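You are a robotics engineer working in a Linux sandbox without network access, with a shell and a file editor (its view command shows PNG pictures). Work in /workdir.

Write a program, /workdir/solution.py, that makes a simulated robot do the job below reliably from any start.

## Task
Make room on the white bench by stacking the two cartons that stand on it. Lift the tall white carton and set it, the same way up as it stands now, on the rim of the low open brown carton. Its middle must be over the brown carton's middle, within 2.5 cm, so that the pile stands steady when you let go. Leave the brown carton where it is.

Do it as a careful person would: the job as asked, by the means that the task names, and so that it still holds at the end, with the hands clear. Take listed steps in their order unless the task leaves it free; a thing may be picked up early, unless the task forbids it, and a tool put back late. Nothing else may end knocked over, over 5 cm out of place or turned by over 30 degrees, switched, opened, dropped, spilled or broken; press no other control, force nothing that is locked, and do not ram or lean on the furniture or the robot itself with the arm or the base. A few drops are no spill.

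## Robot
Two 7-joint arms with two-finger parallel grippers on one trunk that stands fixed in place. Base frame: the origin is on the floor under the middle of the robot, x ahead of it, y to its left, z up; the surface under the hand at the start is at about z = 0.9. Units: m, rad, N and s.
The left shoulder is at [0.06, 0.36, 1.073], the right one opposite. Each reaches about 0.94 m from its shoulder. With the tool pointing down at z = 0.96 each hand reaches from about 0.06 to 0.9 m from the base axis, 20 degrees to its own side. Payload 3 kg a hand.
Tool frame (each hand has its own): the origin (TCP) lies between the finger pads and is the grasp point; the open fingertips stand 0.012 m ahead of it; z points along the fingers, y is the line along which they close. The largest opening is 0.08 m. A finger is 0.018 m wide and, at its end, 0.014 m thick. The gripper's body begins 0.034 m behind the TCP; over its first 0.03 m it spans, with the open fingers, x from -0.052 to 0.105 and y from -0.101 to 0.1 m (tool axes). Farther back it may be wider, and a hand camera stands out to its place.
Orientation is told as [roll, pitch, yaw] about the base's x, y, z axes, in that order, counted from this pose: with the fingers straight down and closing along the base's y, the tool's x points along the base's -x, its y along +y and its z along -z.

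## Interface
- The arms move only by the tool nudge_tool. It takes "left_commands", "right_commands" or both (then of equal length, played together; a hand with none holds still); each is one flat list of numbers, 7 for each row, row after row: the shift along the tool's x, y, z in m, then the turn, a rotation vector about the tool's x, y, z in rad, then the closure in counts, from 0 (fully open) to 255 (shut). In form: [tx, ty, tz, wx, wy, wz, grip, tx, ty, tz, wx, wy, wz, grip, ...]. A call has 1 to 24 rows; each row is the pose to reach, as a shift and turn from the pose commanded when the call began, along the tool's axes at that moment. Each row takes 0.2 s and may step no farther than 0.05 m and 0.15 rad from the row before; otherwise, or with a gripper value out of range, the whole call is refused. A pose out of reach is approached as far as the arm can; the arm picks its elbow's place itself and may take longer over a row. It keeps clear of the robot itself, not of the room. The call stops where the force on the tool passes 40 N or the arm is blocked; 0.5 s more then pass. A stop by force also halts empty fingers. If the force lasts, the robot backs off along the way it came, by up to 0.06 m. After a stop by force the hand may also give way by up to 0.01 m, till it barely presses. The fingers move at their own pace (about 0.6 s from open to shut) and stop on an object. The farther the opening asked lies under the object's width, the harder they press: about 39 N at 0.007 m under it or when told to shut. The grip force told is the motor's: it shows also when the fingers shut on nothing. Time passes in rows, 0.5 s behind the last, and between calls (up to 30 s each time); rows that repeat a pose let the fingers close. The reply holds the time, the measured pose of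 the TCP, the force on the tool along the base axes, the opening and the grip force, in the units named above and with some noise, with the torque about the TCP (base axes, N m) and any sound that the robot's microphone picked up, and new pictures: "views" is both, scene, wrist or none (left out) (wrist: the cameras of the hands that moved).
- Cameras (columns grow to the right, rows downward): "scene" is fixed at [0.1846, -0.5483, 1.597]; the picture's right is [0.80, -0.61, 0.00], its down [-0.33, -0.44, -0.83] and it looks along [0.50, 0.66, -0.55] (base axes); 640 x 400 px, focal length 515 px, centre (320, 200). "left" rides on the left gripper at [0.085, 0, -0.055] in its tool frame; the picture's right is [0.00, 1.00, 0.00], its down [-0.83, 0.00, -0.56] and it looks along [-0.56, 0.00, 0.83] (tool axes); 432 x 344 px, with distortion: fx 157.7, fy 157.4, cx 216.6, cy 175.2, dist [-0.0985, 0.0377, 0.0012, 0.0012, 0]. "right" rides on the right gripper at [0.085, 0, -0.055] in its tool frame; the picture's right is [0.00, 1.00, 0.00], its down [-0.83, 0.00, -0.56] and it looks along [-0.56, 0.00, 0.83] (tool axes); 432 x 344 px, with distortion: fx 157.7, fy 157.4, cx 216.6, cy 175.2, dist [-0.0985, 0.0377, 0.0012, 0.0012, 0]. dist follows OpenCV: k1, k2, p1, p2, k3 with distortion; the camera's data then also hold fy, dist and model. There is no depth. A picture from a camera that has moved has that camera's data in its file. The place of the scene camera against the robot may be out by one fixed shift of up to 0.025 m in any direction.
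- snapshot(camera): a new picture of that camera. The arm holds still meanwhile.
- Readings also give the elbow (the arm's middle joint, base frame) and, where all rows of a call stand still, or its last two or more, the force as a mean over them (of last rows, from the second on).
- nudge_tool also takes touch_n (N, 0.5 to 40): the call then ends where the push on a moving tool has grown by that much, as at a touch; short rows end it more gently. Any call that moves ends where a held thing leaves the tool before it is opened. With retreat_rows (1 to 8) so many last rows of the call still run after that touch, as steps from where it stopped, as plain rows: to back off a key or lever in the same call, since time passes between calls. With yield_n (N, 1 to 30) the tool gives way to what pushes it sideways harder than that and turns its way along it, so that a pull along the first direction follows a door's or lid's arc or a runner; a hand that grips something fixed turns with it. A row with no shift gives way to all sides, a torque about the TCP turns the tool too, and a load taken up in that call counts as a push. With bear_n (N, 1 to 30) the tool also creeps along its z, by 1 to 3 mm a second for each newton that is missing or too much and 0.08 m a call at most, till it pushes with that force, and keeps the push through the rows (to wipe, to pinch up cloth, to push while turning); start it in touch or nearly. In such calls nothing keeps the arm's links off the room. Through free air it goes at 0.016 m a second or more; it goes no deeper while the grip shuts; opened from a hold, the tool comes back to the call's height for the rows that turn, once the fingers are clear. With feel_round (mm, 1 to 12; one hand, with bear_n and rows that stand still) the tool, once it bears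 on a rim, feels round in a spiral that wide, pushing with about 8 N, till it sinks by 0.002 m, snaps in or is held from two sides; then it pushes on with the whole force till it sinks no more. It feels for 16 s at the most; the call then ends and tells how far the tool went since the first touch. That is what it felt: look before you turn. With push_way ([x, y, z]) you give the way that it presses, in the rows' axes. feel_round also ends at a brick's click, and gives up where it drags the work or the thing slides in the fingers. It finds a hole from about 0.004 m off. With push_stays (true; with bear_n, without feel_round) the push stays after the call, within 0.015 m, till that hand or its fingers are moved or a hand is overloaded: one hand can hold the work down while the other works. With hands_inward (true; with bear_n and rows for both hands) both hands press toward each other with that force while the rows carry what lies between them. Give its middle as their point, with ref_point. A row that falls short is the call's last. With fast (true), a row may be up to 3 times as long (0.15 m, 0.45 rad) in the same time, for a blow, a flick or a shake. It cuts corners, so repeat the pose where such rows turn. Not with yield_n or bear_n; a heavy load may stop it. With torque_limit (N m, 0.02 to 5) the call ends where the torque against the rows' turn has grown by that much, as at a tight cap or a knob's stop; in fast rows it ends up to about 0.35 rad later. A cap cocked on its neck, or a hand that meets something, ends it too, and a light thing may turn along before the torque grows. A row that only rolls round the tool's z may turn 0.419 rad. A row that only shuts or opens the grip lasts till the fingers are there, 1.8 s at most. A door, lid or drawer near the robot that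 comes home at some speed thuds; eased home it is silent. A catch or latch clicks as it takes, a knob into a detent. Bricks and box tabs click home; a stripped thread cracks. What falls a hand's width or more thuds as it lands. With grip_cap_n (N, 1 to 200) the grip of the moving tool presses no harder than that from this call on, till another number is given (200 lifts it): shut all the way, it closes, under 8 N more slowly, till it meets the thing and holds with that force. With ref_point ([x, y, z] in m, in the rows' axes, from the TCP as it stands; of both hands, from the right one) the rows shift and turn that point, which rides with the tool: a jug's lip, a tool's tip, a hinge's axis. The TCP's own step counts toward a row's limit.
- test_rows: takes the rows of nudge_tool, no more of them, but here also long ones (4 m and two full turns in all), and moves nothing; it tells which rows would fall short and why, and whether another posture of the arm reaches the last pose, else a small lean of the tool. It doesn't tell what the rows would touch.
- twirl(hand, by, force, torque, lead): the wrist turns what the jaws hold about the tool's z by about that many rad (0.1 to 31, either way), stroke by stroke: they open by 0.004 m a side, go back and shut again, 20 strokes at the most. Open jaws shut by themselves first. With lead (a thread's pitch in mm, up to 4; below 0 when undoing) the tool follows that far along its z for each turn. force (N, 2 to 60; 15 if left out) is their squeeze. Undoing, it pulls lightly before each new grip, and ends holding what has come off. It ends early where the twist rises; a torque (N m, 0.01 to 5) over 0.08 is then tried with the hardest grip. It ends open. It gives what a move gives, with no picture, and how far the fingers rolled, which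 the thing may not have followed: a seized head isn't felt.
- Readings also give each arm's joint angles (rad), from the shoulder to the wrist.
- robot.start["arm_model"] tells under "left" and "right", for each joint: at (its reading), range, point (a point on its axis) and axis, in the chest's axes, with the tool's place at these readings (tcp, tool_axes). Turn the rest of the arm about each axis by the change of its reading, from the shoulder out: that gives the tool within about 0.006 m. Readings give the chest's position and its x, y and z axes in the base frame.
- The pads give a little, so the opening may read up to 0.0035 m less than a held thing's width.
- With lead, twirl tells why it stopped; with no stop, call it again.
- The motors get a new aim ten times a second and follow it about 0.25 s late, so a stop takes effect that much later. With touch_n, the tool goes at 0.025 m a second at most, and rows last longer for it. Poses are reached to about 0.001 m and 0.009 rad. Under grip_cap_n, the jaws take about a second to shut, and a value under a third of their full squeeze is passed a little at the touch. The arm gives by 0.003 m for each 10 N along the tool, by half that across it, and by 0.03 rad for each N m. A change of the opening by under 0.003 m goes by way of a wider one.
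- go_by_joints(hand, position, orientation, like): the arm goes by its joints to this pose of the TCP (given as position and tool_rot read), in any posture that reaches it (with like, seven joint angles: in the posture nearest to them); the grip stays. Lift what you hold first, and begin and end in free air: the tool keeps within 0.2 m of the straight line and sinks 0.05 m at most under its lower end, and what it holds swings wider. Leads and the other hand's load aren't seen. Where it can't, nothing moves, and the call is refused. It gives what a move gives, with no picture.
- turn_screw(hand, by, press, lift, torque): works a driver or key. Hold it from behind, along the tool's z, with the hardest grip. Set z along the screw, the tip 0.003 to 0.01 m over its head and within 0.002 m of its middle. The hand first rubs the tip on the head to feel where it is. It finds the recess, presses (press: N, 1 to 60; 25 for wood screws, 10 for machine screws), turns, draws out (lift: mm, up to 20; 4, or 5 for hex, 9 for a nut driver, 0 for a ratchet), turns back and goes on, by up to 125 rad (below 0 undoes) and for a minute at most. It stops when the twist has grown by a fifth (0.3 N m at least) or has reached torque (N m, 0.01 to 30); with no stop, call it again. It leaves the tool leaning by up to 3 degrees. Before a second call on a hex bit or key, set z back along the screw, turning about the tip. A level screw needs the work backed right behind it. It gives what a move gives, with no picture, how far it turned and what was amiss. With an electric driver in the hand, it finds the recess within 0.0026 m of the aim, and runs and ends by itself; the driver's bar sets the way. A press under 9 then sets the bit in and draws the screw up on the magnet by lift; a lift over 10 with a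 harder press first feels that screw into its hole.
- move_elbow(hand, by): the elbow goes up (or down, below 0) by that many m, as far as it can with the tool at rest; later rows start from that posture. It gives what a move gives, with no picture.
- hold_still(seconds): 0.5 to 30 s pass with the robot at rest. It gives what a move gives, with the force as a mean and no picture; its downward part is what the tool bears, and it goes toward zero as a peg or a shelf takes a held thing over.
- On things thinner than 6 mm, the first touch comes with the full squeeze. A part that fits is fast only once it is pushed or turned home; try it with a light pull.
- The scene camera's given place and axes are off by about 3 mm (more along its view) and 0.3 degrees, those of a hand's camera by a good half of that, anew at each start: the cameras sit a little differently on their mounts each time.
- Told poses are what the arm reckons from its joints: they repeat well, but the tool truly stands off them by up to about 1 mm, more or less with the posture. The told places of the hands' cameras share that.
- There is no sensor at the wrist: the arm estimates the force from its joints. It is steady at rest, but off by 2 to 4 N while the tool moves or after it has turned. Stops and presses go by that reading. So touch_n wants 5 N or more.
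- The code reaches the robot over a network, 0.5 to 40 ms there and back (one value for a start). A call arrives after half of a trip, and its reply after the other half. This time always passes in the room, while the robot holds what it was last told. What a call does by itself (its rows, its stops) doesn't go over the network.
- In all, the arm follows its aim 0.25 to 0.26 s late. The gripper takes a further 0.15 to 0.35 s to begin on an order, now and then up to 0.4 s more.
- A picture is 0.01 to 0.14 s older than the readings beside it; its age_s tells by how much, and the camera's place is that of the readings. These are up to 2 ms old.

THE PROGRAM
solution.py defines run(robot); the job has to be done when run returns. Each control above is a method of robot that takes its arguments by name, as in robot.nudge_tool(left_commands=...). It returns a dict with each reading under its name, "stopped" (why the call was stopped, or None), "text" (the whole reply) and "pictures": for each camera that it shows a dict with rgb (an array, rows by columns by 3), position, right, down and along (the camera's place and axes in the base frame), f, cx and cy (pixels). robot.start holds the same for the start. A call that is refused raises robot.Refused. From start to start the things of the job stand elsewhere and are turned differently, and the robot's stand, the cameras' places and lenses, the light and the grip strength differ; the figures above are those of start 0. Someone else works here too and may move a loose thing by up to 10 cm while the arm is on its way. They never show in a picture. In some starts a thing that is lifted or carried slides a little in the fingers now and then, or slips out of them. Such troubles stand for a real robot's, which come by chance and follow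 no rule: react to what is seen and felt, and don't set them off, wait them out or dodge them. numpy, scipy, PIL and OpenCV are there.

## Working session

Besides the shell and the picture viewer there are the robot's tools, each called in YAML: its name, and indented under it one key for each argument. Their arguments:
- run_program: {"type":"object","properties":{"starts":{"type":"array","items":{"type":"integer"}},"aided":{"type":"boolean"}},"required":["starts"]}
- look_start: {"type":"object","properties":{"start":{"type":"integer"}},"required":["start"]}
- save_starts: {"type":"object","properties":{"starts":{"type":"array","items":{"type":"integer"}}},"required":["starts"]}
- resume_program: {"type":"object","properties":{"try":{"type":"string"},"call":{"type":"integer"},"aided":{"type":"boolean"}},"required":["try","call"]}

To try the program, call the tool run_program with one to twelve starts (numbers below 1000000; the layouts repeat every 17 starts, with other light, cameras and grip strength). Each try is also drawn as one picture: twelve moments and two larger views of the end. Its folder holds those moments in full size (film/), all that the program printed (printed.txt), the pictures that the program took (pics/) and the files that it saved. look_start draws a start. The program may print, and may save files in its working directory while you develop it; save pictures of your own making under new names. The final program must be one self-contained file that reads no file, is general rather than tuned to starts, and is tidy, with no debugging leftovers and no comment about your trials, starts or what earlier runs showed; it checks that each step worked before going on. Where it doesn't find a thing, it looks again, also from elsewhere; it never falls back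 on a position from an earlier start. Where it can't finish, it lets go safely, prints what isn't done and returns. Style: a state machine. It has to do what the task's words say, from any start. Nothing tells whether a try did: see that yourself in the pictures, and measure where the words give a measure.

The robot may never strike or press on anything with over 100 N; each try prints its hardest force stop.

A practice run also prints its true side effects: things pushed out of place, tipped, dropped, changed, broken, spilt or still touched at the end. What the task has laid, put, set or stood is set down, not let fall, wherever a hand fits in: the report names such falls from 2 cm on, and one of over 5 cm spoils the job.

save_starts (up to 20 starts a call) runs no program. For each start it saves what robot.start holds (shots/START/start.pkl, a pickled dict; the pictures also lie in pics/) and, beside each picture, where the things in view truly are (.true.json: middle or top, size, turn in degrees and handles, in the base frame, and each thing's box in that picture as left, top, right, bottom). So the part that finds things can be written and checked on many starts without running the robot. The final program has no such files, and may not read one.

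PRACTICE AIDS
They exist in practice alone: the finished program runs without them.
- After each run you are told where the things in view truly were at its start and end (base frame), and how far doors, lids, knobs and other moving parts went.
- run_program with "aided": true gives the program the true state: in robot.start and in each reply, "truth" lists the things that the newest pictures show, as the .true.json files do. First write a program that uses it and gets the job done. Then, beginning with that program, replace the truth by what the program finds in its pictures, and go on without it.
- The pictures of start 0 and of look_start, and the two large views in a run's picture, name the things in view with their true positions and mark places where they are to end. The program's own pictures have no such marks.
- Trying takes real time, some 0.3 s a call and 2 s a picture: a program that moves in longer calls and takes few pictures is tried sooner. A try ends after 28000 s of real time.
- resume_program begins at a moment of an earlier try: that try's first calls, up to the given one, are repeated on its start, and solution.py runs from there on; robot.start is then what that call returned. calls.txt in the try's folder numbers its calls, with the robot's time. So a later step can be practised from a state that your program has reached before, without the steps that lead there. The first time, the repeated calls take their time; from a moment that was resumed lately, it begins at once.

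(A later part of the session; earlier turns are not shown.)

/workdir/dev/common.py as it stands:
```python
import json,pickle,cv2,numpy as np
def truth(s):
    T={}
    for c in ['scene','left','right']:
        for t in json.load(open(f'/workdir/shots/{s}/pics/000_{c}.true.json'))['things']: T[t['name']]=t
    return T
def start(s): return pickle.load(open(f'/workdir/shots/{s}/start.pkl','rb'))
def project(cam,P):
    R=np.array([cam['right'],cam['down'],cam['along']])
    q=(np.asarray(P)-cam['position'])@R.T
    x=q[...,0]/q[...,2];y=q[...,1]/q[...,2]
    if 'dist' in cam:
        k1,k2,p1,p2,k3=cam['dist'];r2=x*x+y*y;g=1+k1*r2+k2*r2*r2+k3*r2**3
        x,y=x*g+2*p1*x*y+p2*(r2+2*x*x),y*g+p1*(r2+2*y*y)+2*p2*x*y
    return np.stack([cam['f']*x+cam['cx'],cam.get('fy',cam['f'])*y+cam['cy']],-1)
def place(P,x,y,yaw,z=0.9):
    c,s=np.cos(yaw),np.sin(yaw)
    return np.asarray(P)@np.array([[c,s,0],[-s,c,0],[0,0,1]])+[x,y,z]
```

```bash
cd /workdir; mkdir -p src; cat > src/00_head.py <<'EOF'
"""Stack the tall white carton on the rim of the low brown one, with two hands.

The cartons are found by fitting their edges to the pictures of all three
cameras.  The white carton is too heavy for a pinch on one wall, so both hands
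lift it: either each pinches a side wall, or one pinches the front wall while
the other braces the back wall.  A state machine runs the job and checks every
step by sight and by feel.
"""
import itertools
from dataclasses import dataclass

import cv2
import numpy as np
from scipy import ndimage
from scipy.spatial.transform import Rotation

HANDS = ("left", "right")
UP = np.array([0.0, 0.0, 1.0])
TOOL_DOWN = np.diag([-1.0, 1.0, -1.0])
BENCH_Z = 0.9

# The white carton.  Its frame: origin under its middle, +y toward the low front.
HALF_W, HALF_D, HEIGHT = 0.1325, 0.125, 0.218
SIDE_FRONT_H, FRONT_H, WALL = 0.16, 0.13, 0.003
SLOPE = np.arctan2(HEIGHT - SIDE_FRONT_H, HALF_D)
# The brown carton.
LOW_HALF_L, LOW_HALF_W, RIM_H = 0.106, 0.075, 0.08


# ------------------------------------------------------------------ geometry

def turn(axis, angle):
    return Rotation.from_rotvec(np.asarray(axis, float) * angle).as_matrix()


def pose(position, axes=np.eye(3)):
    """A 4 x 4 pose."""
    out = np.eye(4)
    out[:3, :3], out[:3, 3] = axes, position
    return out


def standing(x, y, z, yaw):
    return pose([x, y, z], turn(UP, yaw))


def shifted(frame, shift):
    return pose(frame[:3, 3] + shift, frame[:3, :3])


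def transform(frame, points):
    return np.asarray(points) @ frame[:3, :3].T + frame[:3, 3]


def yaw_of(frame):
    return np.arctan2(frame[1, 0] - frame[0, 1], frame[0, 0] + frame[1, 1])


def tilt_of(frame):
    return np.arccos(np.clip(frame[2, 2], -1, 1))


def wrap(angle):
    return (angle + np.pi) % (2 * np.pi) - np.pi


def difference(a, b):
    """Distance and angle between two poses."""
    return (np.linalg.norm(a[:3, 3] - b[:3, 3]),
            Rotation.from_matrix(a[:3, :3].T @ b[:3, :3]).magnitude())


def between(a, b, share):
    step = Rotation.from_matrix(b[:3, :3] @ a[:3, :3].T).as_rotvec()
    return pose(a[:3, 3] + share * (b[:3, 3] - a[:3, 3]), turn(step, share) @ a[:3, :3])


def rectangle(half_x, half_y, z=0.0):
    return np.array([[-half_x, -half_y, z], [half_x, -half_y, z],
                     [half_x, half_y, z], [-half_x, half_y, z]])


def gap(a, b):
    """Seen from above, the gap between two convex outlines; below 0 where they overlap."""
    a, b = a[:, :2], b[:, :2]
    sides = np.vstack([np.roll(p, 1, 0) - p for p in (a, b)])
    normals = sides[:, ::-1] * [1, -1] / np.linalg.norm(sides, axis=1, keepdims=True)
    pa, pb = a @ normals.T, b @ normals.T
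    return max((pa.min(0) - pb.max(0)).max(), (pb.min(0) - pa.max(0)).max())


FOOT = rectangle(HALF_W, HALF_D)
RIM = rectangle(LOW_HALF_L, LOW_HALF_W, RIM_H)
EOF
cat > dev/reach.py <<'EOF'
import sys; sys.path.insert(0,'/workdir/dev')
exec(open('/workdir/src/00_head.py').read())
from common import truth
S={'left':np.array([.06,.36,1.073]),'right':np.array([.06,-.36,1.073])}
def stretch(h,T):
    z=T[:3,2]; v=T[:3,3]-.207*z-S[h]; ax=v@z; rad=np.sqrt(v@v-ax*ax); return np.hypot(ax,rad-.088)
def side(s,tau):
    down=np.array([0,-np.sin(tau),-np.cos(tau)]);along=np.array([0,np.cos(tau),-np.sin(tau)])
    return pose(np.array([s*.131,0,.218])+along*.02+down*.026,np.c_[along,np.cross(down,along),down])
def front(lean): return pose([0,.1235,.104],turn([0,1,0],lean)@turn(UP,0)@TOOL_DOWN)
def back(lean,sw): return pose([0,-.135,.17],turn(UP,sw)@turn([1,0,0],lean)@TOOL_DOWN)
r=np.radians
for s in range(17):
    T=truth(s);w=T['narrow parts carton'];b=T['small carton']
    A=standing(*w['centre'][:2],.9,r(w['yaw']))
    out=[]
    for name,opts in (('A+',([side(1,r(t)) for t in (0,12,25)],[side(-1,r(t)) for t in (0,12,25)])),('A-',([side(-1,r(t)) for t in (0,12,25)],[side(1,r(t)) for t in (0,12,25)])),
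        ('Bl',([front(0)],[back(r(40),r(a)) for a in (-45,0,45)])),('Br',([back(r(40),r(a)) for a in (-45,0,45)],[front(0)]))):
        best=None
        for dy in range(-70,71,10):
            D=standing(*b['centre'][:2],1.0,r(w['yaw']+dy))
            v=[]
            for h,o in zip(HANDS,opts):
                v.append(min(((max(stretch(h,A@g),stretch(h,D@g)),stretch(h,A@g),stretch(h,shifted(A,UP*.125)@g),stretch(h,D@g)) for g in o)))
            d0=(A@opts[0][0]-A@opts[1][0])[:2,3];d1=(D@opts[0][0]-D@opts[1][0])[:2,3]
            a0,a1=np.degrees(np.arctan2(d0[0],d0[1])),np.degrees(np.arctan2(d1[0],d1[1]))
            c=max(v[0][0],v[1][0],.67)+abs(dy)*1e-4+max(0,abs(a1)-45)*1e-3
            if abs(a0)<100 and (best is None or c<best[0]): best=(c,'%s dy%d ang %d>%d L %.3f %.3f %.3f R %.3f %.3f %.3f'%(name,dy,a0,a1,*v[0][1:],*v[1][1:]))
        if best: out.append(best[1])
    print(s,w['yaw'],' | '.join(out))
EOF
python3 dev/reach.py
```

```text
0 145.0 A+ dy-10 ang -55>-44 L 0.523 0.588 0.418 R 0.543 0.594 0.631 | Br dy0 ang 34>34 L 0.549 0.590 0.502 R 0.429 0.484 0.593
1 95.0 A+ dy0 ang -5>-5 L 0.405 0.473 0.491 R 0.326 0.404 0.630 | Bl dy-70 ang -95>-25 L 0.476 0.526 0.518 R 0.628 0.672 0.635 | Br dy40 ang 84>44 L 0.653 0.693 0.656 R 0.337 0.405 0.640
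2 -3.0 A+ dy50 ang 93>43 L 0.761 0.800 0.518 R 0.526 0.589 0.605 | A- dy-70 ang -87>-17 L 0.576 0.632 0.549 R 0.703 0.753 0.693 | Bl dy0 ang 3>3 L 0.623 0.662 0.488 R 0.416 0.465 0.481
3 18.0 A+ dy30 ang 72>42 L 0.806 0.842 0.550 R 0.535 0.592 0.628 | Bl dy0 ang -17>-18 L 0.687 0.722 0.484 R 0.595 0.634 0.569
4 -3.0 A+ dy50 ang 93>43 L 0.710 0.752 0.494 R 0.473 0.542 0.541 | A- dy-60 ang -87>-27 L 0.507 0.562 0.531 R 0.640 0.694 0.654 | Bl dy0 ang 3>3 L 0.574 0.617 0.468 R 0.351 0.408 0.421
5 132.0 A+ dy0 ang -41>-41 L 0.536 0.593 0.413 R 0.475 0.533 0.635 | Br dy10 ang 48>38 L 0.604 0.643 0.558 R 0.374 0.436 0.589
6 -44.0 A- dy-70 ang -46>24 L 0.568 0.629 0.603 R 0.656 0.709 0.659 | Bl dy0 ang 44>43 L 0.684 0.720 0.575 R 0.336 0.394 0.483
7 14.0 A+ dy30 ang 76>46 L 0.750 0.788 0.572 R 0.400 0.474 0.578 | Bl dy0 ang -13>-14 L 0.640 0.678 0.510 R 0.464 0.513 0.524
8 0.0 A+ dy50 ang 90>40 L 0.706 0.747 0.573 R 0.503 0.568 0.617 | A- dy-70 ang -90>-20 L 0.566 0.626 0.568 R 0.675 0.726 0.738 | Bl dy0 ang 0>0 L 0.570 0.612 0.547 R 0.387 0.439 0.528
9 172.0 A+ dy-70 ang -82>-11 L 0.669 0.721 0.668 R 0.584 0.635 0.654 | A- dy60 ang 98>37 L 0.853 0.895 0.799 R 0.391 0.474 0.686 | Br dy-10 ang 7>18 L 0.526 0.564 0.634 R 0.439 0.493 0.671
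10 -178.0 A+ dy-70 ang -92>-22 L 0.573 0.635 0.604 R 0.489 0.549 0.714 | A- dy70 ang 88>18 L 0.675 0.727 0.752 R 0.329 0.425 0.757 | Br dy-30 ang -2>27 L 0.336 0.392 0.680 R 0.345 0.411 0.703
11 162.0 A+ dy-30 ang -72>-41 L 0.595 0.653 0.484 R 0.531 0.586 0.616 | Br dy0 ang 18>18 L 0.498 0.539 0.480 R 0.390 0.450 0.579
12 135.0 A+ dy0 ang -44>-45 L 0.517 0.583 0.467 R 0.383 0.452 0.630 | Br dy0 ang 45>45 L 0.522 0.564 0.579 R 0.272 0.353 0.575
13 -175.0 A+ dy-60 ang -95>-35 L 0.602 0.659 0.503 R 0.611 0.661 0.659 | A- dy40 ang 85>45 L 0.760 0.806 0.667 R 0.373 0.448 0.652 | Br dy-10 ang -4>4 L 0.425 0.470 0.465 R 0.467 0.518 0.657
14 -60.0 A- dy-30 ang -30>0 L 0.549 0.611 0.582 R 0.502 0.570 0.662 | Bl dy20 ang 59>40 L 0.669 0.706 0.597 R 0.182 0.272 0.443
15 51.0 A+ dy0 ang 38>38 L 0.713 0.751 0.596 R 0.505 0.561 0.648 | Bl dy-10 ang -51>-40 L 0.653 0.691 0.504 R 0.733 0.768 0.701
16 67.0 A+ dy0 ang 22>23 L 0.541 0.591 0.487 R 0.337 0.414 0.540 | Bl dy-30 ang -66>-36 L 0.549 0.593 0.447 R 0.610 0.654 0.588
```

```bash
cd /workdir; cat > src/20_plan.py <<'EOF'

# ------------------------------------------------------------------ planning

FLANGE_BACK, WRIST_OFFSET = 0.207, 0.088     # from the TCP back to the wrist's centre
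UPPER_ARM, FOREARM = 0.3266, 0.3928
MAX_STRETCH = 0.708
TWIST_RANGE = {"left": (-3.45, 1.9), "right": (-1.9, 3.45)}
CARRY_GAP = 0.045                            # between the carton's foot and the rim


@dataclass
class Grip:
    """One hand's poses in the white carton's frame."""
    hover: np.ndarray       # clear of the carton
    ready: np.ndarray       # in place, not yet touching
    hold: np.ndarray
    pinches: bool           # False: it braces a wall with shut fingers
    cost: float


def pinch(edge, axes, depth, cost):
    hold = pose(edge + depth * axes[:, 2], axes)
    return Grip(shifted(hold, -(depth + 0.035) * axes[:, 2]), hold, hold, True, cost)


def side_pinches(side):
    """Pinches on a side wall's sloping edge, next to the roof, where the weight hangs."""
    grips = []
    for lean, depth, cost in ((25, 0.029, 0.0), (12, 0.029, 0.5), (0, 0.029, 1.2), (33, 0.025, 0.8)):
        axes = turn([-1, 0, 0], np.radians(lean))
        edge = np.array([side * (HALF_W - WALL / 2), 0, HEIGHT]) + 0.02 * axes[:, 1]
        grips.append(pinch(edge, axes @ turn(UP, np.pi / 2) @ TOOL_DOWN, depth, cost + 0.5))
        if lean <= 25:
            grips.append(pinch(edge, axes @ turn(UP, -np.pi / 2) @ TOOL_DOWN, depth, cost))
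    return grips


def front_pinches():
    edge = np.array([0, HALF_D - WALL / 2, FRONT_H])
    return [pinch(edge, turn(UP, heading) @ turn([0, 1, 0], np.radians(lean)) @ TOOL_DOWN, depth, cost)
            for heading in (0, np.pi) for lean, depth, cost in ((0, 0.029, 0.0), (12, 0.023, 1.0))]


def back_braces():
    """Fingertips high on the back wall: sagging about the front pinch wedges the carton."""
    grips = []
    for (lean, roll, height, cost), heading in itertools.product(
            ((33, 0, 0.172, 0.0), (45, 25, 0.165, 0.7), (45, -25, 0.165, 0.7)), (1, -1)):
        axes = (turn([0, 1, 0], np.radians(roll)) @ turn([1, 0, 0], np.radians(lean))
                @ turn(UP, heading * np.pi / 2) @ TOOL_DOWN)
        tip = axes @ [np.sign(axes[1, 0]) * 0.009, 0, 0.012]
        hold = pose(np.array([0, -HALF_D, height]) - tip, axes)
        grips.append(Grip(shifted(hold, [0, -0.035, 0.06]), shifted(hold, [0, -0.015, 0]), hold, False,
                          cost + (0.3 if heading < 0 else 0)))
    return grips


# Each way to hold: its cost, then the choices of the left hand and of the right.
WAYS_TO_HOLD = [(0.0, side_pinches(1), side_pinches(-1)), (0.0, side_pinches(-1), side_pinches(1)),
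                (2.0, front_pinches(), back_braces()), (2.0, back_braces(), front_pinches())]


def unit(v):
    return v / np.linalg.norm(v, axis=-1, keepdims=True)


def lean_and_heading(axes):
    """A tool's orientation as a turn about the vertical, followed by a lean."""
    z, x = axes[..., 2], axes[..., 0]
    level = x - (x[..., 2] / (z[..., 2] - 1))[..., None] * (z - UP)
    lean = np.cross(-UP, z)
    sine = np.linalg.norm(lean, axis=-1, keepdims=True)
    return lean * np.arctan2(sine, -z[..., 2:]) / (sine + 1e-12), np.arctan2(-level[..., 1], -level[..., 0])


class Reach:
    """What the arms can do, from their lengths; poses may come in arrays."""

    def __init__(self, start):
        chest = np.array(start["chest position"])
        self.shoulder = {h: chest + start["arm_model"][h]["point"][0] for h in HANDS}

    def wrist(self, hand, tool):
        z = tool[..., :3, 2]
        arm = tool[..., :3, 3] - FLANGE_BACK * z - self.shoulder[hand]
        across = arm - z * (arm * z).sum(-1, keepdims=True)
        return self.shoulder[hand] + arm - WRIST_OFFSET * unit(across)

    def stretch(self, hand, tool):
        return np.linalg.norm(self.wrist(hand, tool) - self.shoulder[hand], axis=-1)

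    def bearing(self, hand, tool):
        arm = tool[..., :3, 3] - FLANGE_BACK * tool[..., :3, 2] - self.shoulder[hand]
        return np.arctan2(arm[..., 1], arm[..., 0])

    def twist(self, hand, tool):
        """About how far the last joint is turned."""
        middle = np.mean(TWIST_RANGE[hand])
        return middle + wrap(lean_and_heading(tool[..., :3, :3])[1] - self.bearing(hand, tool) - middle)

    def strain(self, hand, tools):
        """A cost for passing through these poses in turn (last axis); infinite if out of reach."""
        stretch, twist = self.stretch(hand, tools), np.unwrap(self.twist(hand, tools))
        spare = np.minimum(twist.min(-1) - TWIST_RANGE[hand][0], TWIST_RANGE[hand][1] - twist.max(-1))
        cost = (np.maximum(0, stretch.max(-1) - 0.65) / 0.03) ** 2 + 2 * np.maximum(0, 0.4 - spare)
        return np.where((stretch.max(-1) < MAX_STRETCH) & (stretch.min(-1) > 0.25) & (spare > 0), cost, np.inf)

    def balls(self, hand, tool):
        """The forearm and hand as balls, with the elbow up: centres and radii."""
        wrist, shoulder = self.wrist(hand, tool), self.shoulder[hand]
        span = np.linalg.norm(wrist - shoulder, axis=-1, keepdims=True)
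        along = (wrist - shoulder) / span
        foot = (span ** 2 + UPPER_ARM ** 2 - FOREARM ** 2) / (2 * span)
        rise = np.sqrt(np.maximum(0, UPPER_ARM ** 2 - foot ** 2))
        elbow = shoulder + foot * along + rise * unit(UP - along * along[..., 2:])
        arm = np.stack([elbow + s * (wrist - elbow) for s in np.linspace(0, 1, 6)], -2)
        hand_points = np.einsum("...ij,kj->...ki", tool[..., :3, :3], HAND_BALLS[:, :3]) + tool[..., None, :3, 3]
        return np.concatenate([arm, hand_points], -2), np.r_[[0.07] * 6, HAND_BALLS[:, 3]]

    def arms_gap(self, tools):
        (a, ra), (b, rb) = (self.balls(h, tools[h]) for h in HANDS)
        return (np.linalg.norm(a[..., None, :] - b[..., None, :, :], axis=-1) - ra[:, None] - rb).min()

    def free_path(self, hand, a, b, steps):
        """Poses from a to b, turning the way that the last joint allows."""
        leans = [lean_and_heading(t[:3, :3])[0] for t in (a, b)]
        headings = [self.twist(hand, t) + self.bearing(hand, t) for t in (a, b)]
        return [pose(a[:3, 3] + s * (b[:3, 3] - a[:3, 3]),
                     turn(leans[0] + s * (leans[1] - leans[0]), 1)
                     @ turn(UP, headings[0] + s * (headings[1] - headings[0])) @ TOOL_DOWN)
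                for s in np.arange(1, steps + 1) / steps]


HAND_BALLS = np.array([[0, 0, -0.24, 0.06], [0, 0, -0.18, 0.055], [0, 0, -0.12, 0.055],
                       [0, -0.065, -0.07, 0.038], [0, 0.065, -0.07, 0.038], [0, 0, -0.07, 0.045],
                       [0.085, 0, -0.058, 0.024], [0, -0.047, -0.008, 0.02], [0, 0.047, -0.008, 0.02]])


def distance_from_carton(carton, points):
    """About how far points lie outside the white carton's hull."""
    x, y, z = np.moveaxis(transform(np.linalg.inv(carton), points), -1, 0)
    return np.max([abs(x) - HALF_W, abs(y) - HALF_D, z - HEIGHT,
                   (z - HEIGHT) * np.cos(SLOPE) + y * np.sin(SLOPE)], 0)


def subdivided(poses, steps):
    return [poses[0]] + [between(a, b, s) for a, b in zip(poses, poses[1:])
                         for s in np.arange(1, steps + 1) / steps]


@dataclass
class Route:
    """How the carton travels: it is drawn toward the robot while low, and turns while high."""
    turn: float
    draw: float
    cost: float

    def poses(self, white, goal):
        x, y, _ = white[:3, 3]
        yaw, high = yaw_of(white), goal[2] + CARRY_GAP
        return [white, shifted(white, [0, 0, 0.02]), standing(x - self.draw, y, high, yaw),
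                standing(goal[0], goal[1], high, yaw + self.turn), standing(*goal, yaw + self.turn)]


ROUTES = [Route(np.radians(t), d, abs(t) / 45 + 12 * d) for t in range(-75, 76, 15) for d in (0, 0.05, 0.1)]


@dataclass
class Plan:
    grips: dict
    route: Route

    def tools(self, carton, which="hold"):
        return {h: carton @ getattr(g, which) for h, g in self.grips.items()}


def ranked_plans(reach, white, brown, goal):
    """Grips and routes that the arms should manage, the most comfortable first."""
    rim, routes, paths = transform(brown, RIM), [], []
    for route in ROUTES:
        poses = route.poses(white, goal)
        gaps = [gap(transform(p, FOOT), rim) for p in subdivided(poses[:3], 3)]
        if route.draw == 0 or min(gaps) > min(0.03, gaps[0] - 0.001):
            routes.append(route)
            paths.append(subdivided(poses, 2))
    paths = np.array(paths)
    found = []
    for base_cost, *choices in WAYS_TO_HOLD:
        options = {}
        for hand, grips in zip(HANDS, choices):
            tools = np.array([np.concatenate([paths[:, :1] @ g.hover, paths @ g.hold, paths[:, -1:] @ g.hover], 1)
                              for g in grips])
            options[hand] = grips, tools, reach.strain(hand, tools) + [[g.cost] for g in grips]
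        for k, route in enumerate(routes):
            best = [[i for i in np.argsort(options[h][2][:, k])[:4] if np.isfinite(options[h][2][i, k])]
                    for h in HANDS]
            for pair in itertools.product(*best):
                picks = dict(zip(HANDS, pair))
                room = reach.arms_gap({h: options[h][1][i, k] for h, i in picks.items()})
                if room > 0.02:
                    cost = (base_cost + route.cost + sum(options[h][2][i, k] for h, i in picks.items())
                            + (max(0, 0.09 - room) / 0.03) ** 2)
                    found.append((cost, Plan({h: options[h][0][i] for h, i in picks.items()}, route)))
    return [plan for _, plan in sorted(found, key=lambda item: item[0])]


def way_in(reach, hand, start, white, grip):
    """A pose above the grip's hover that the hand can pass without brushing the carton."""
    hover = white @ grip.hover
    for rise in (0.1, 0.07, 0.04, 0.0):
        above = shifted(hover, max(0.0, white[2, 3] + HEIGHT + rise - hover[2, 3]) * UP)
        tools = np.array(reach.free_path(hand, start, above, 12))
        centres, radii = reach.balls(hand, tools)
        if reach.stretch(hand, above) < MAX_STRETCH and (distance_from_carton(white, centres) - radii).min() > -0.005:
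            return above
    return None
EOF
cat > src/30_arms.py <<'EOF'

# -------------------------------------------------------------------- motion

OPEN, SHUT = 0, 255
ROWS_PER_CALL = 20


class Arms:
    """Moves both hands together and keeps track of the poses they were told."""

    def __init__(self, robot):
        self.robot, self.reading = robot, robot.start
        self.reach = Reach(robot.start)
        self.closure = {h: OPEN for h in HANDS}
        self.told = {h: self.measured(h) for h in HANDS}

    def measured(self, hand):
        axes = Rotation.from_euler("xyz", self.reading[hand + "_tool_rot"]).as_matrix() @ TOOL_DOWN
        return pose(self.reading[hand + "_position"], axes)

    def width(self, hand):
        return self.reading[hand + "_grip_width"]

    def force(self, hand):
        return np.array(self.reading.get(hand + "_mean force", self.reading[hand + "_wrist_force"]))

    def rows(self, paths):
        commands = {}
        for hand, path in paths.items():
            rows, last = [], np.zeros(3)
            for tool in path:
                step = np.linalg.inv(self.told[hand]) @ tool
                spin = Rotation.from_matrix(step[:3, :3]).as_rotvec()
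                if np.linalg.norm(spin - last) > np.pi:
                    spin -= 2 * np.pi * unit(spin)
                rows += [*step[:3, 3], *spin, self.closure[hand]]
                last = spin
            commands[hand + "_commands"] = [float(v) for v in rows]
        return commands

    def can_follow(self, paths):
        reply = self.robot.test_rows(**self.rows(paths))
        return not any("short" in key for key in reply)

    def follow(self, paths, **options):
        """Play the poses, one a row.  Returns why that ended early, or None."""
        for first in range(0, len(next(iter(paths.values()))), ROWS_PER_CALL):
            part = {h: path[first:first + ROWS_PER_CALL] for h, path in paths.items()}
            self.reading = self.robot.nudge_tool(**self.rows(part), **options)
            trouble = self.reading["stopped"]
            for hand, path in part.items():
                distance, angle = difference(self.measured(hand), path[-1])
                if not trouble and (distance > 0.012 or angle > 0.08):
                    trouble = f"the {hand} hand fell short"
            self.told.update({h: self.measured(h) if trouble else path[-1] for h, path in part.items()})
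            if trouble:
                return trouble
        return None

    def go(self, targets, stride=0.04, **options):
        """Move hands in straight lines."""
        fine = {h: [self.told[h]] + self.reach.free_path(h, self.told[h], t, 8) for h, t in targets.items()}
        steps = row_count(fine, stride)
        return self.follow({h: self.reach.free_path(h, self.told[h], t, steps) for h, t in targets.items()},
                           **options)

    def carry(self, hands, start, end, stride, **options):
        """Move hands as one body with a frame that goes from start to end."""
        grips = {h: np.linalg.inv(start) @ self.told[h] for h in hands}
        steps = row_count({h: [f @ g for f in subdivided([start, end], 8)] for h, g in grips.items()}, stride)
        frames = subdivided([start, end], steps)[1:]
        return self.follow({h: [f @ g for f in frames] for h, g in grips.items()}, **options)

    def set_fingers(self, closures):
        self.closure.update(closures)
        return self.follow({h: [self.told[h]] * 2 for h in closures})

    def rest(self, seconds=0.5):
        self.reading = self.robot.hold_still(seconds=seconds)


def row_count(paths, stride):
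    """How many rows these evenly divided paths need."""
    need = 1.0
    for path in paths.values():
        distance, angle = np.max([difference(a, b) for a, b in zip(path, path[1:])], 0) * (len(path) - 1)
        need = max(need, distance / stride, angle / min(0.13, 4 * stride))
    return int(np.ceil(need))
EOF
cat > dev/plan_eval.py <<'EOF'
import sys,time; sys.path.insert(0,'/workdir/dev')
exec(open('/workdir/src/00_head.py').read()); exec(open('/workdir/src/20_plan.py').read())
from common import truth,start
def desc(p):
    def g(x):
        for w,(c,a,b) in enumerate(WAYS_TO_HOLD):
            if any(x is y for y in a): return 'way%d L%d'%(w,[x is y for y in a].index(True))
            if any(x is y for y in b): return 'R%d'%[x is y for y in b].index(True)
    return '%s %s turn %d draw %.2f'%(g(p.grips['left']),g(p.grips['right']),round(np.degrees(p.route.turn)),p.route.draw)
if __name__=='__main__':
  for s in range(17):
    T=truth(s);w=T['narrow parts carton'];b=T['small carton'];R=Reach(start(s))
    A=standing(*w['centre'][:2],.9,np.radians(w['yaw']));B=standing(*b['centre'][:2],.9,np.radians(b['yaw']))
    t=time.time();P=ranked_plans(R,A,B,B[:3,3]+UP*.08)
    look={'left':pose([.42,.26,1.38],TOOL_DOWN),'right':pose([.42,-.26,1.38],TOOL_DOWN)}
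    print(s,w['yaw'],len(P),'%.1fs'%(time.time()-t),[desc(p) for p in P[:2]],[way_in(R,h,look[h],A,P[0].grips[h]) is not None for h in HANDS] if P else None)
EOF
python3 dev/plan_eval.py
```

```text
0 145.0 444 0.2s ['way0 L0 R1 turn 0 draw 0.00', 'way0 L0 R1 turn -15 draw 0.00'] [True, True]
1 95.0 270 0.2s ['way0 L1 R1 turn 0 draw 0.00', 'way0 L1 R1 turn -15 draw 0.00'] [True, True]
2 -3.0 249 0.1s ['way2 L0 R0 turn 0 draw 0.00', 'way2 L2 R0 turn 0 draw 0.00'] [True, True]
3 18.0 55 0.1s ['way2 L3 R4 turn 0 draw 0.05', 'way2 L3 R5 turn 0 draw 0.05'] [True, True]
4 -3.0 306 0.2s ['way2 L0 R0 turn 0 draw 0.00', 'way2 L2 R0 turn 0 draw 0.00'] [True, True]
5 132.0 327 0.2s ['way0 L1 R1 turn 0 draw 0.00', 'way0 L0 R1 turn 0 draw 0.00'] [True, True]
6 -44.0 108 0.1s ['way2 L3 R0 turn 30 draw 0.05', 'way2 L0 R0 turn 0 draw 0.05'] [True, True]
7 14.0 243 0.1s ['way2 L0 R0 turn 0 draw 0.05', 'way2 L2 R0 turn 0 draw 0.05'] [True, True]
8 0.0 213 0.1s ['way2 L0 R0 turn 0 draw 0.00', 'way2 L2 R0 turn 0 draw 0.00'] [True, True]
9 172.0 26 0.1s ['way3 L2 R1 turn 0 draw 0.00', 'way3 L2 R1 turn 0 draw 0.05'] [True, True]
10 -178.0 3 0.1s ['way3 L2 R1 turn -15 draw 0.00', 'way3 L2 R1 turn -15 draw 0.05'] [True, True]
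11 162.0 297 0.2s ['way3 L0 R0 turn 0 draw 0.00', 'way3 L0 R2 turn 0 draw 0.00'] [True, True]
12 135.0 395 0.2s ['way0 L0 R1 turn 0 draw 0.00', 'way0 L2 R1 turn 0 draw 0.00'] [True, True]
13 -175.0 117 0.1s ['way3 L0 R0 turn -15 draw 0.00', 'way3 L0 R2 turn -15 draw 0.00'] [True, True]
14 -60.0 28 0.1s ['way1 L3 R4 turn -30 draw 0.00', 'way1 L4 R0 turn -60 draw 0.00'] [True, True]
15 51.0 15 0.1s ['way0 L6 R1 turn 30 draw 0.10', 'way0 L6 R1 turn 45 draw 0.10'] [True, True]
16 67.0 348 0.3s ['way0 L1 R1 turn 0 draw 0.00', 'way0 L1 R1 turn 15 draw 0.00'] [True, True]
```

```bash
cd /workdir; cat > dev/aided_driver.py <<'EOF'

def run(robot):
    arms=Arms(robot); reach=arms.reach; known={}
    def note(tag,trouble=None):
        L=arms.reading
        known.update({t['name']:t for t in L.get('truth',[])})
        w,b=known['narrow parts carton'],known['small carton']
        print(f"{L['clock']:5.1f} {tag:8s}",w['centre'],w['yaw'],'tilt',w['tilt'],'foot',w['foot_top_z'][0],'| b',b['centre'][:2],b['yaw'],'|',
              *[f"{np.round(arms.force(h)).astype(int).tolist()} {arms.width(h)*1000:.1f}" for h in HANDS],trouble or '')
        return standing(*w['centre'][:2],w['foot_top_z'][0],np.radians(w['yaw'])),standing(*b['centre'][:2],.9,np.radians(b['yaw']))
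    def desc(p):
        def g(x):
            for w,(c,a,b) in enumerate(WAYS_TO_HOLD):
                if any(x is y for y in a): return 'way%d L%d'%(w,[x is y for y in a].index(True))
                if any(x is y for y in b): return 'R%d'%[x is y for y in b].index(True)
        return '%s %s turn %d draw %.2f'%(g(p.grips['left']),g(p.grips['right']),round(np.degrees(p.route.turn)),p.route.draw)
    note('start')
    look={'left':pose([.42,.26,1.38],TOOL_DOWN),'right':pose([.42,-.26,1.38],TOOL_DOWN)}
    for attempt in range(3):
        white,brown=note('look',arms.go(look,views='both'))
        goal=brown[:3,3]+UP*RIM_H
        for plan in ranked_plans(reach,white,brown,goal)[:12]:
            above={h:way_in(reach,h,arms.told[h],white,plan.grips[h]) for h in HANDS}
            if any(a is None for a in above.values()): print('no way in',desc(plan)); continue
            route=plan.route.poses(white,goal)
            paths={h:reach.free_path(h,arms.told[h],above[h],5)+[white@g.hover]+[p@g.hold for p in subdivided(route,2)]+[route[-1]@g.hover] for h,g in plan.grips.items()}
            r=robot.test_rows(**arms.rows(paths)); print(desc(plan),'::',r['text'][:400])
            if not any('short' in k for k in r): break
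        else: return
        w2,brown=note('above',arms.go(above,views='both'))
        if difference(w2,white)[0]>.01: continue
        w2,brown=note('hover',arms.go(plan.tools(white,'hover'),views='both'))
        if difference(w2,white)[0]>.01: continue
        break
    note('ready',arms.go(plan.tools(white,'ready'),.015,views='both'))
    note('shut',arms.set_fingers({h:SHUT for h in HANDS}))
    print('grip force',arms.reading['left_gripper_force'],arms.reading['right_gripper_force'])
    for h,g in plan.grips.items():
        if not g.pinches:
            for d in (0.0,.004,.008):
                note('brace',arms.go({h:white@shifted(g.hold,[0,d,0])},.004))
    route=plan.route.poses(white,brown[:3,3]+UP*RIM_H)
    route[-1]=shifted(route[-1],UP*.01)
    for a,b in zip(route,route[1:]):
        n=int(np.ceil(difference(a,b)[0]/.07)); P=subdivided([a,b],n)
        for p,q in zip(P,P[1:]):
            t=arms.carry(HANDS,p,q,.015,views='both'); note('carry',t)
            if t:
                arms.rest(2); note('after'); robot.snapshot(camera='scene'); return
    note('down',arms.carry(HANDS,route[-1],shifted(route[-1],-UP*.014),.004,touch_n=6))
    for h,g in plan.grips.items():
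        if not g.pinches: note('unbrace',arms.go({h:shifted(arms.told[h],route[-1][:3,:3]@[0,-.02,0])},.005))
    note('open',arms.set_fingers({h:OPEN for h,g in plan.grips.items() if g.pinches}))
    note('out',arms.go(plan.tools(shifted(route[-1],-UP*.01),'hover'),views='both'))
EOF
cat src/00_head.py src/20_plan.py src/30_arms.py dev/aided_driver.py > solution.py
```

```text
(no output)
```

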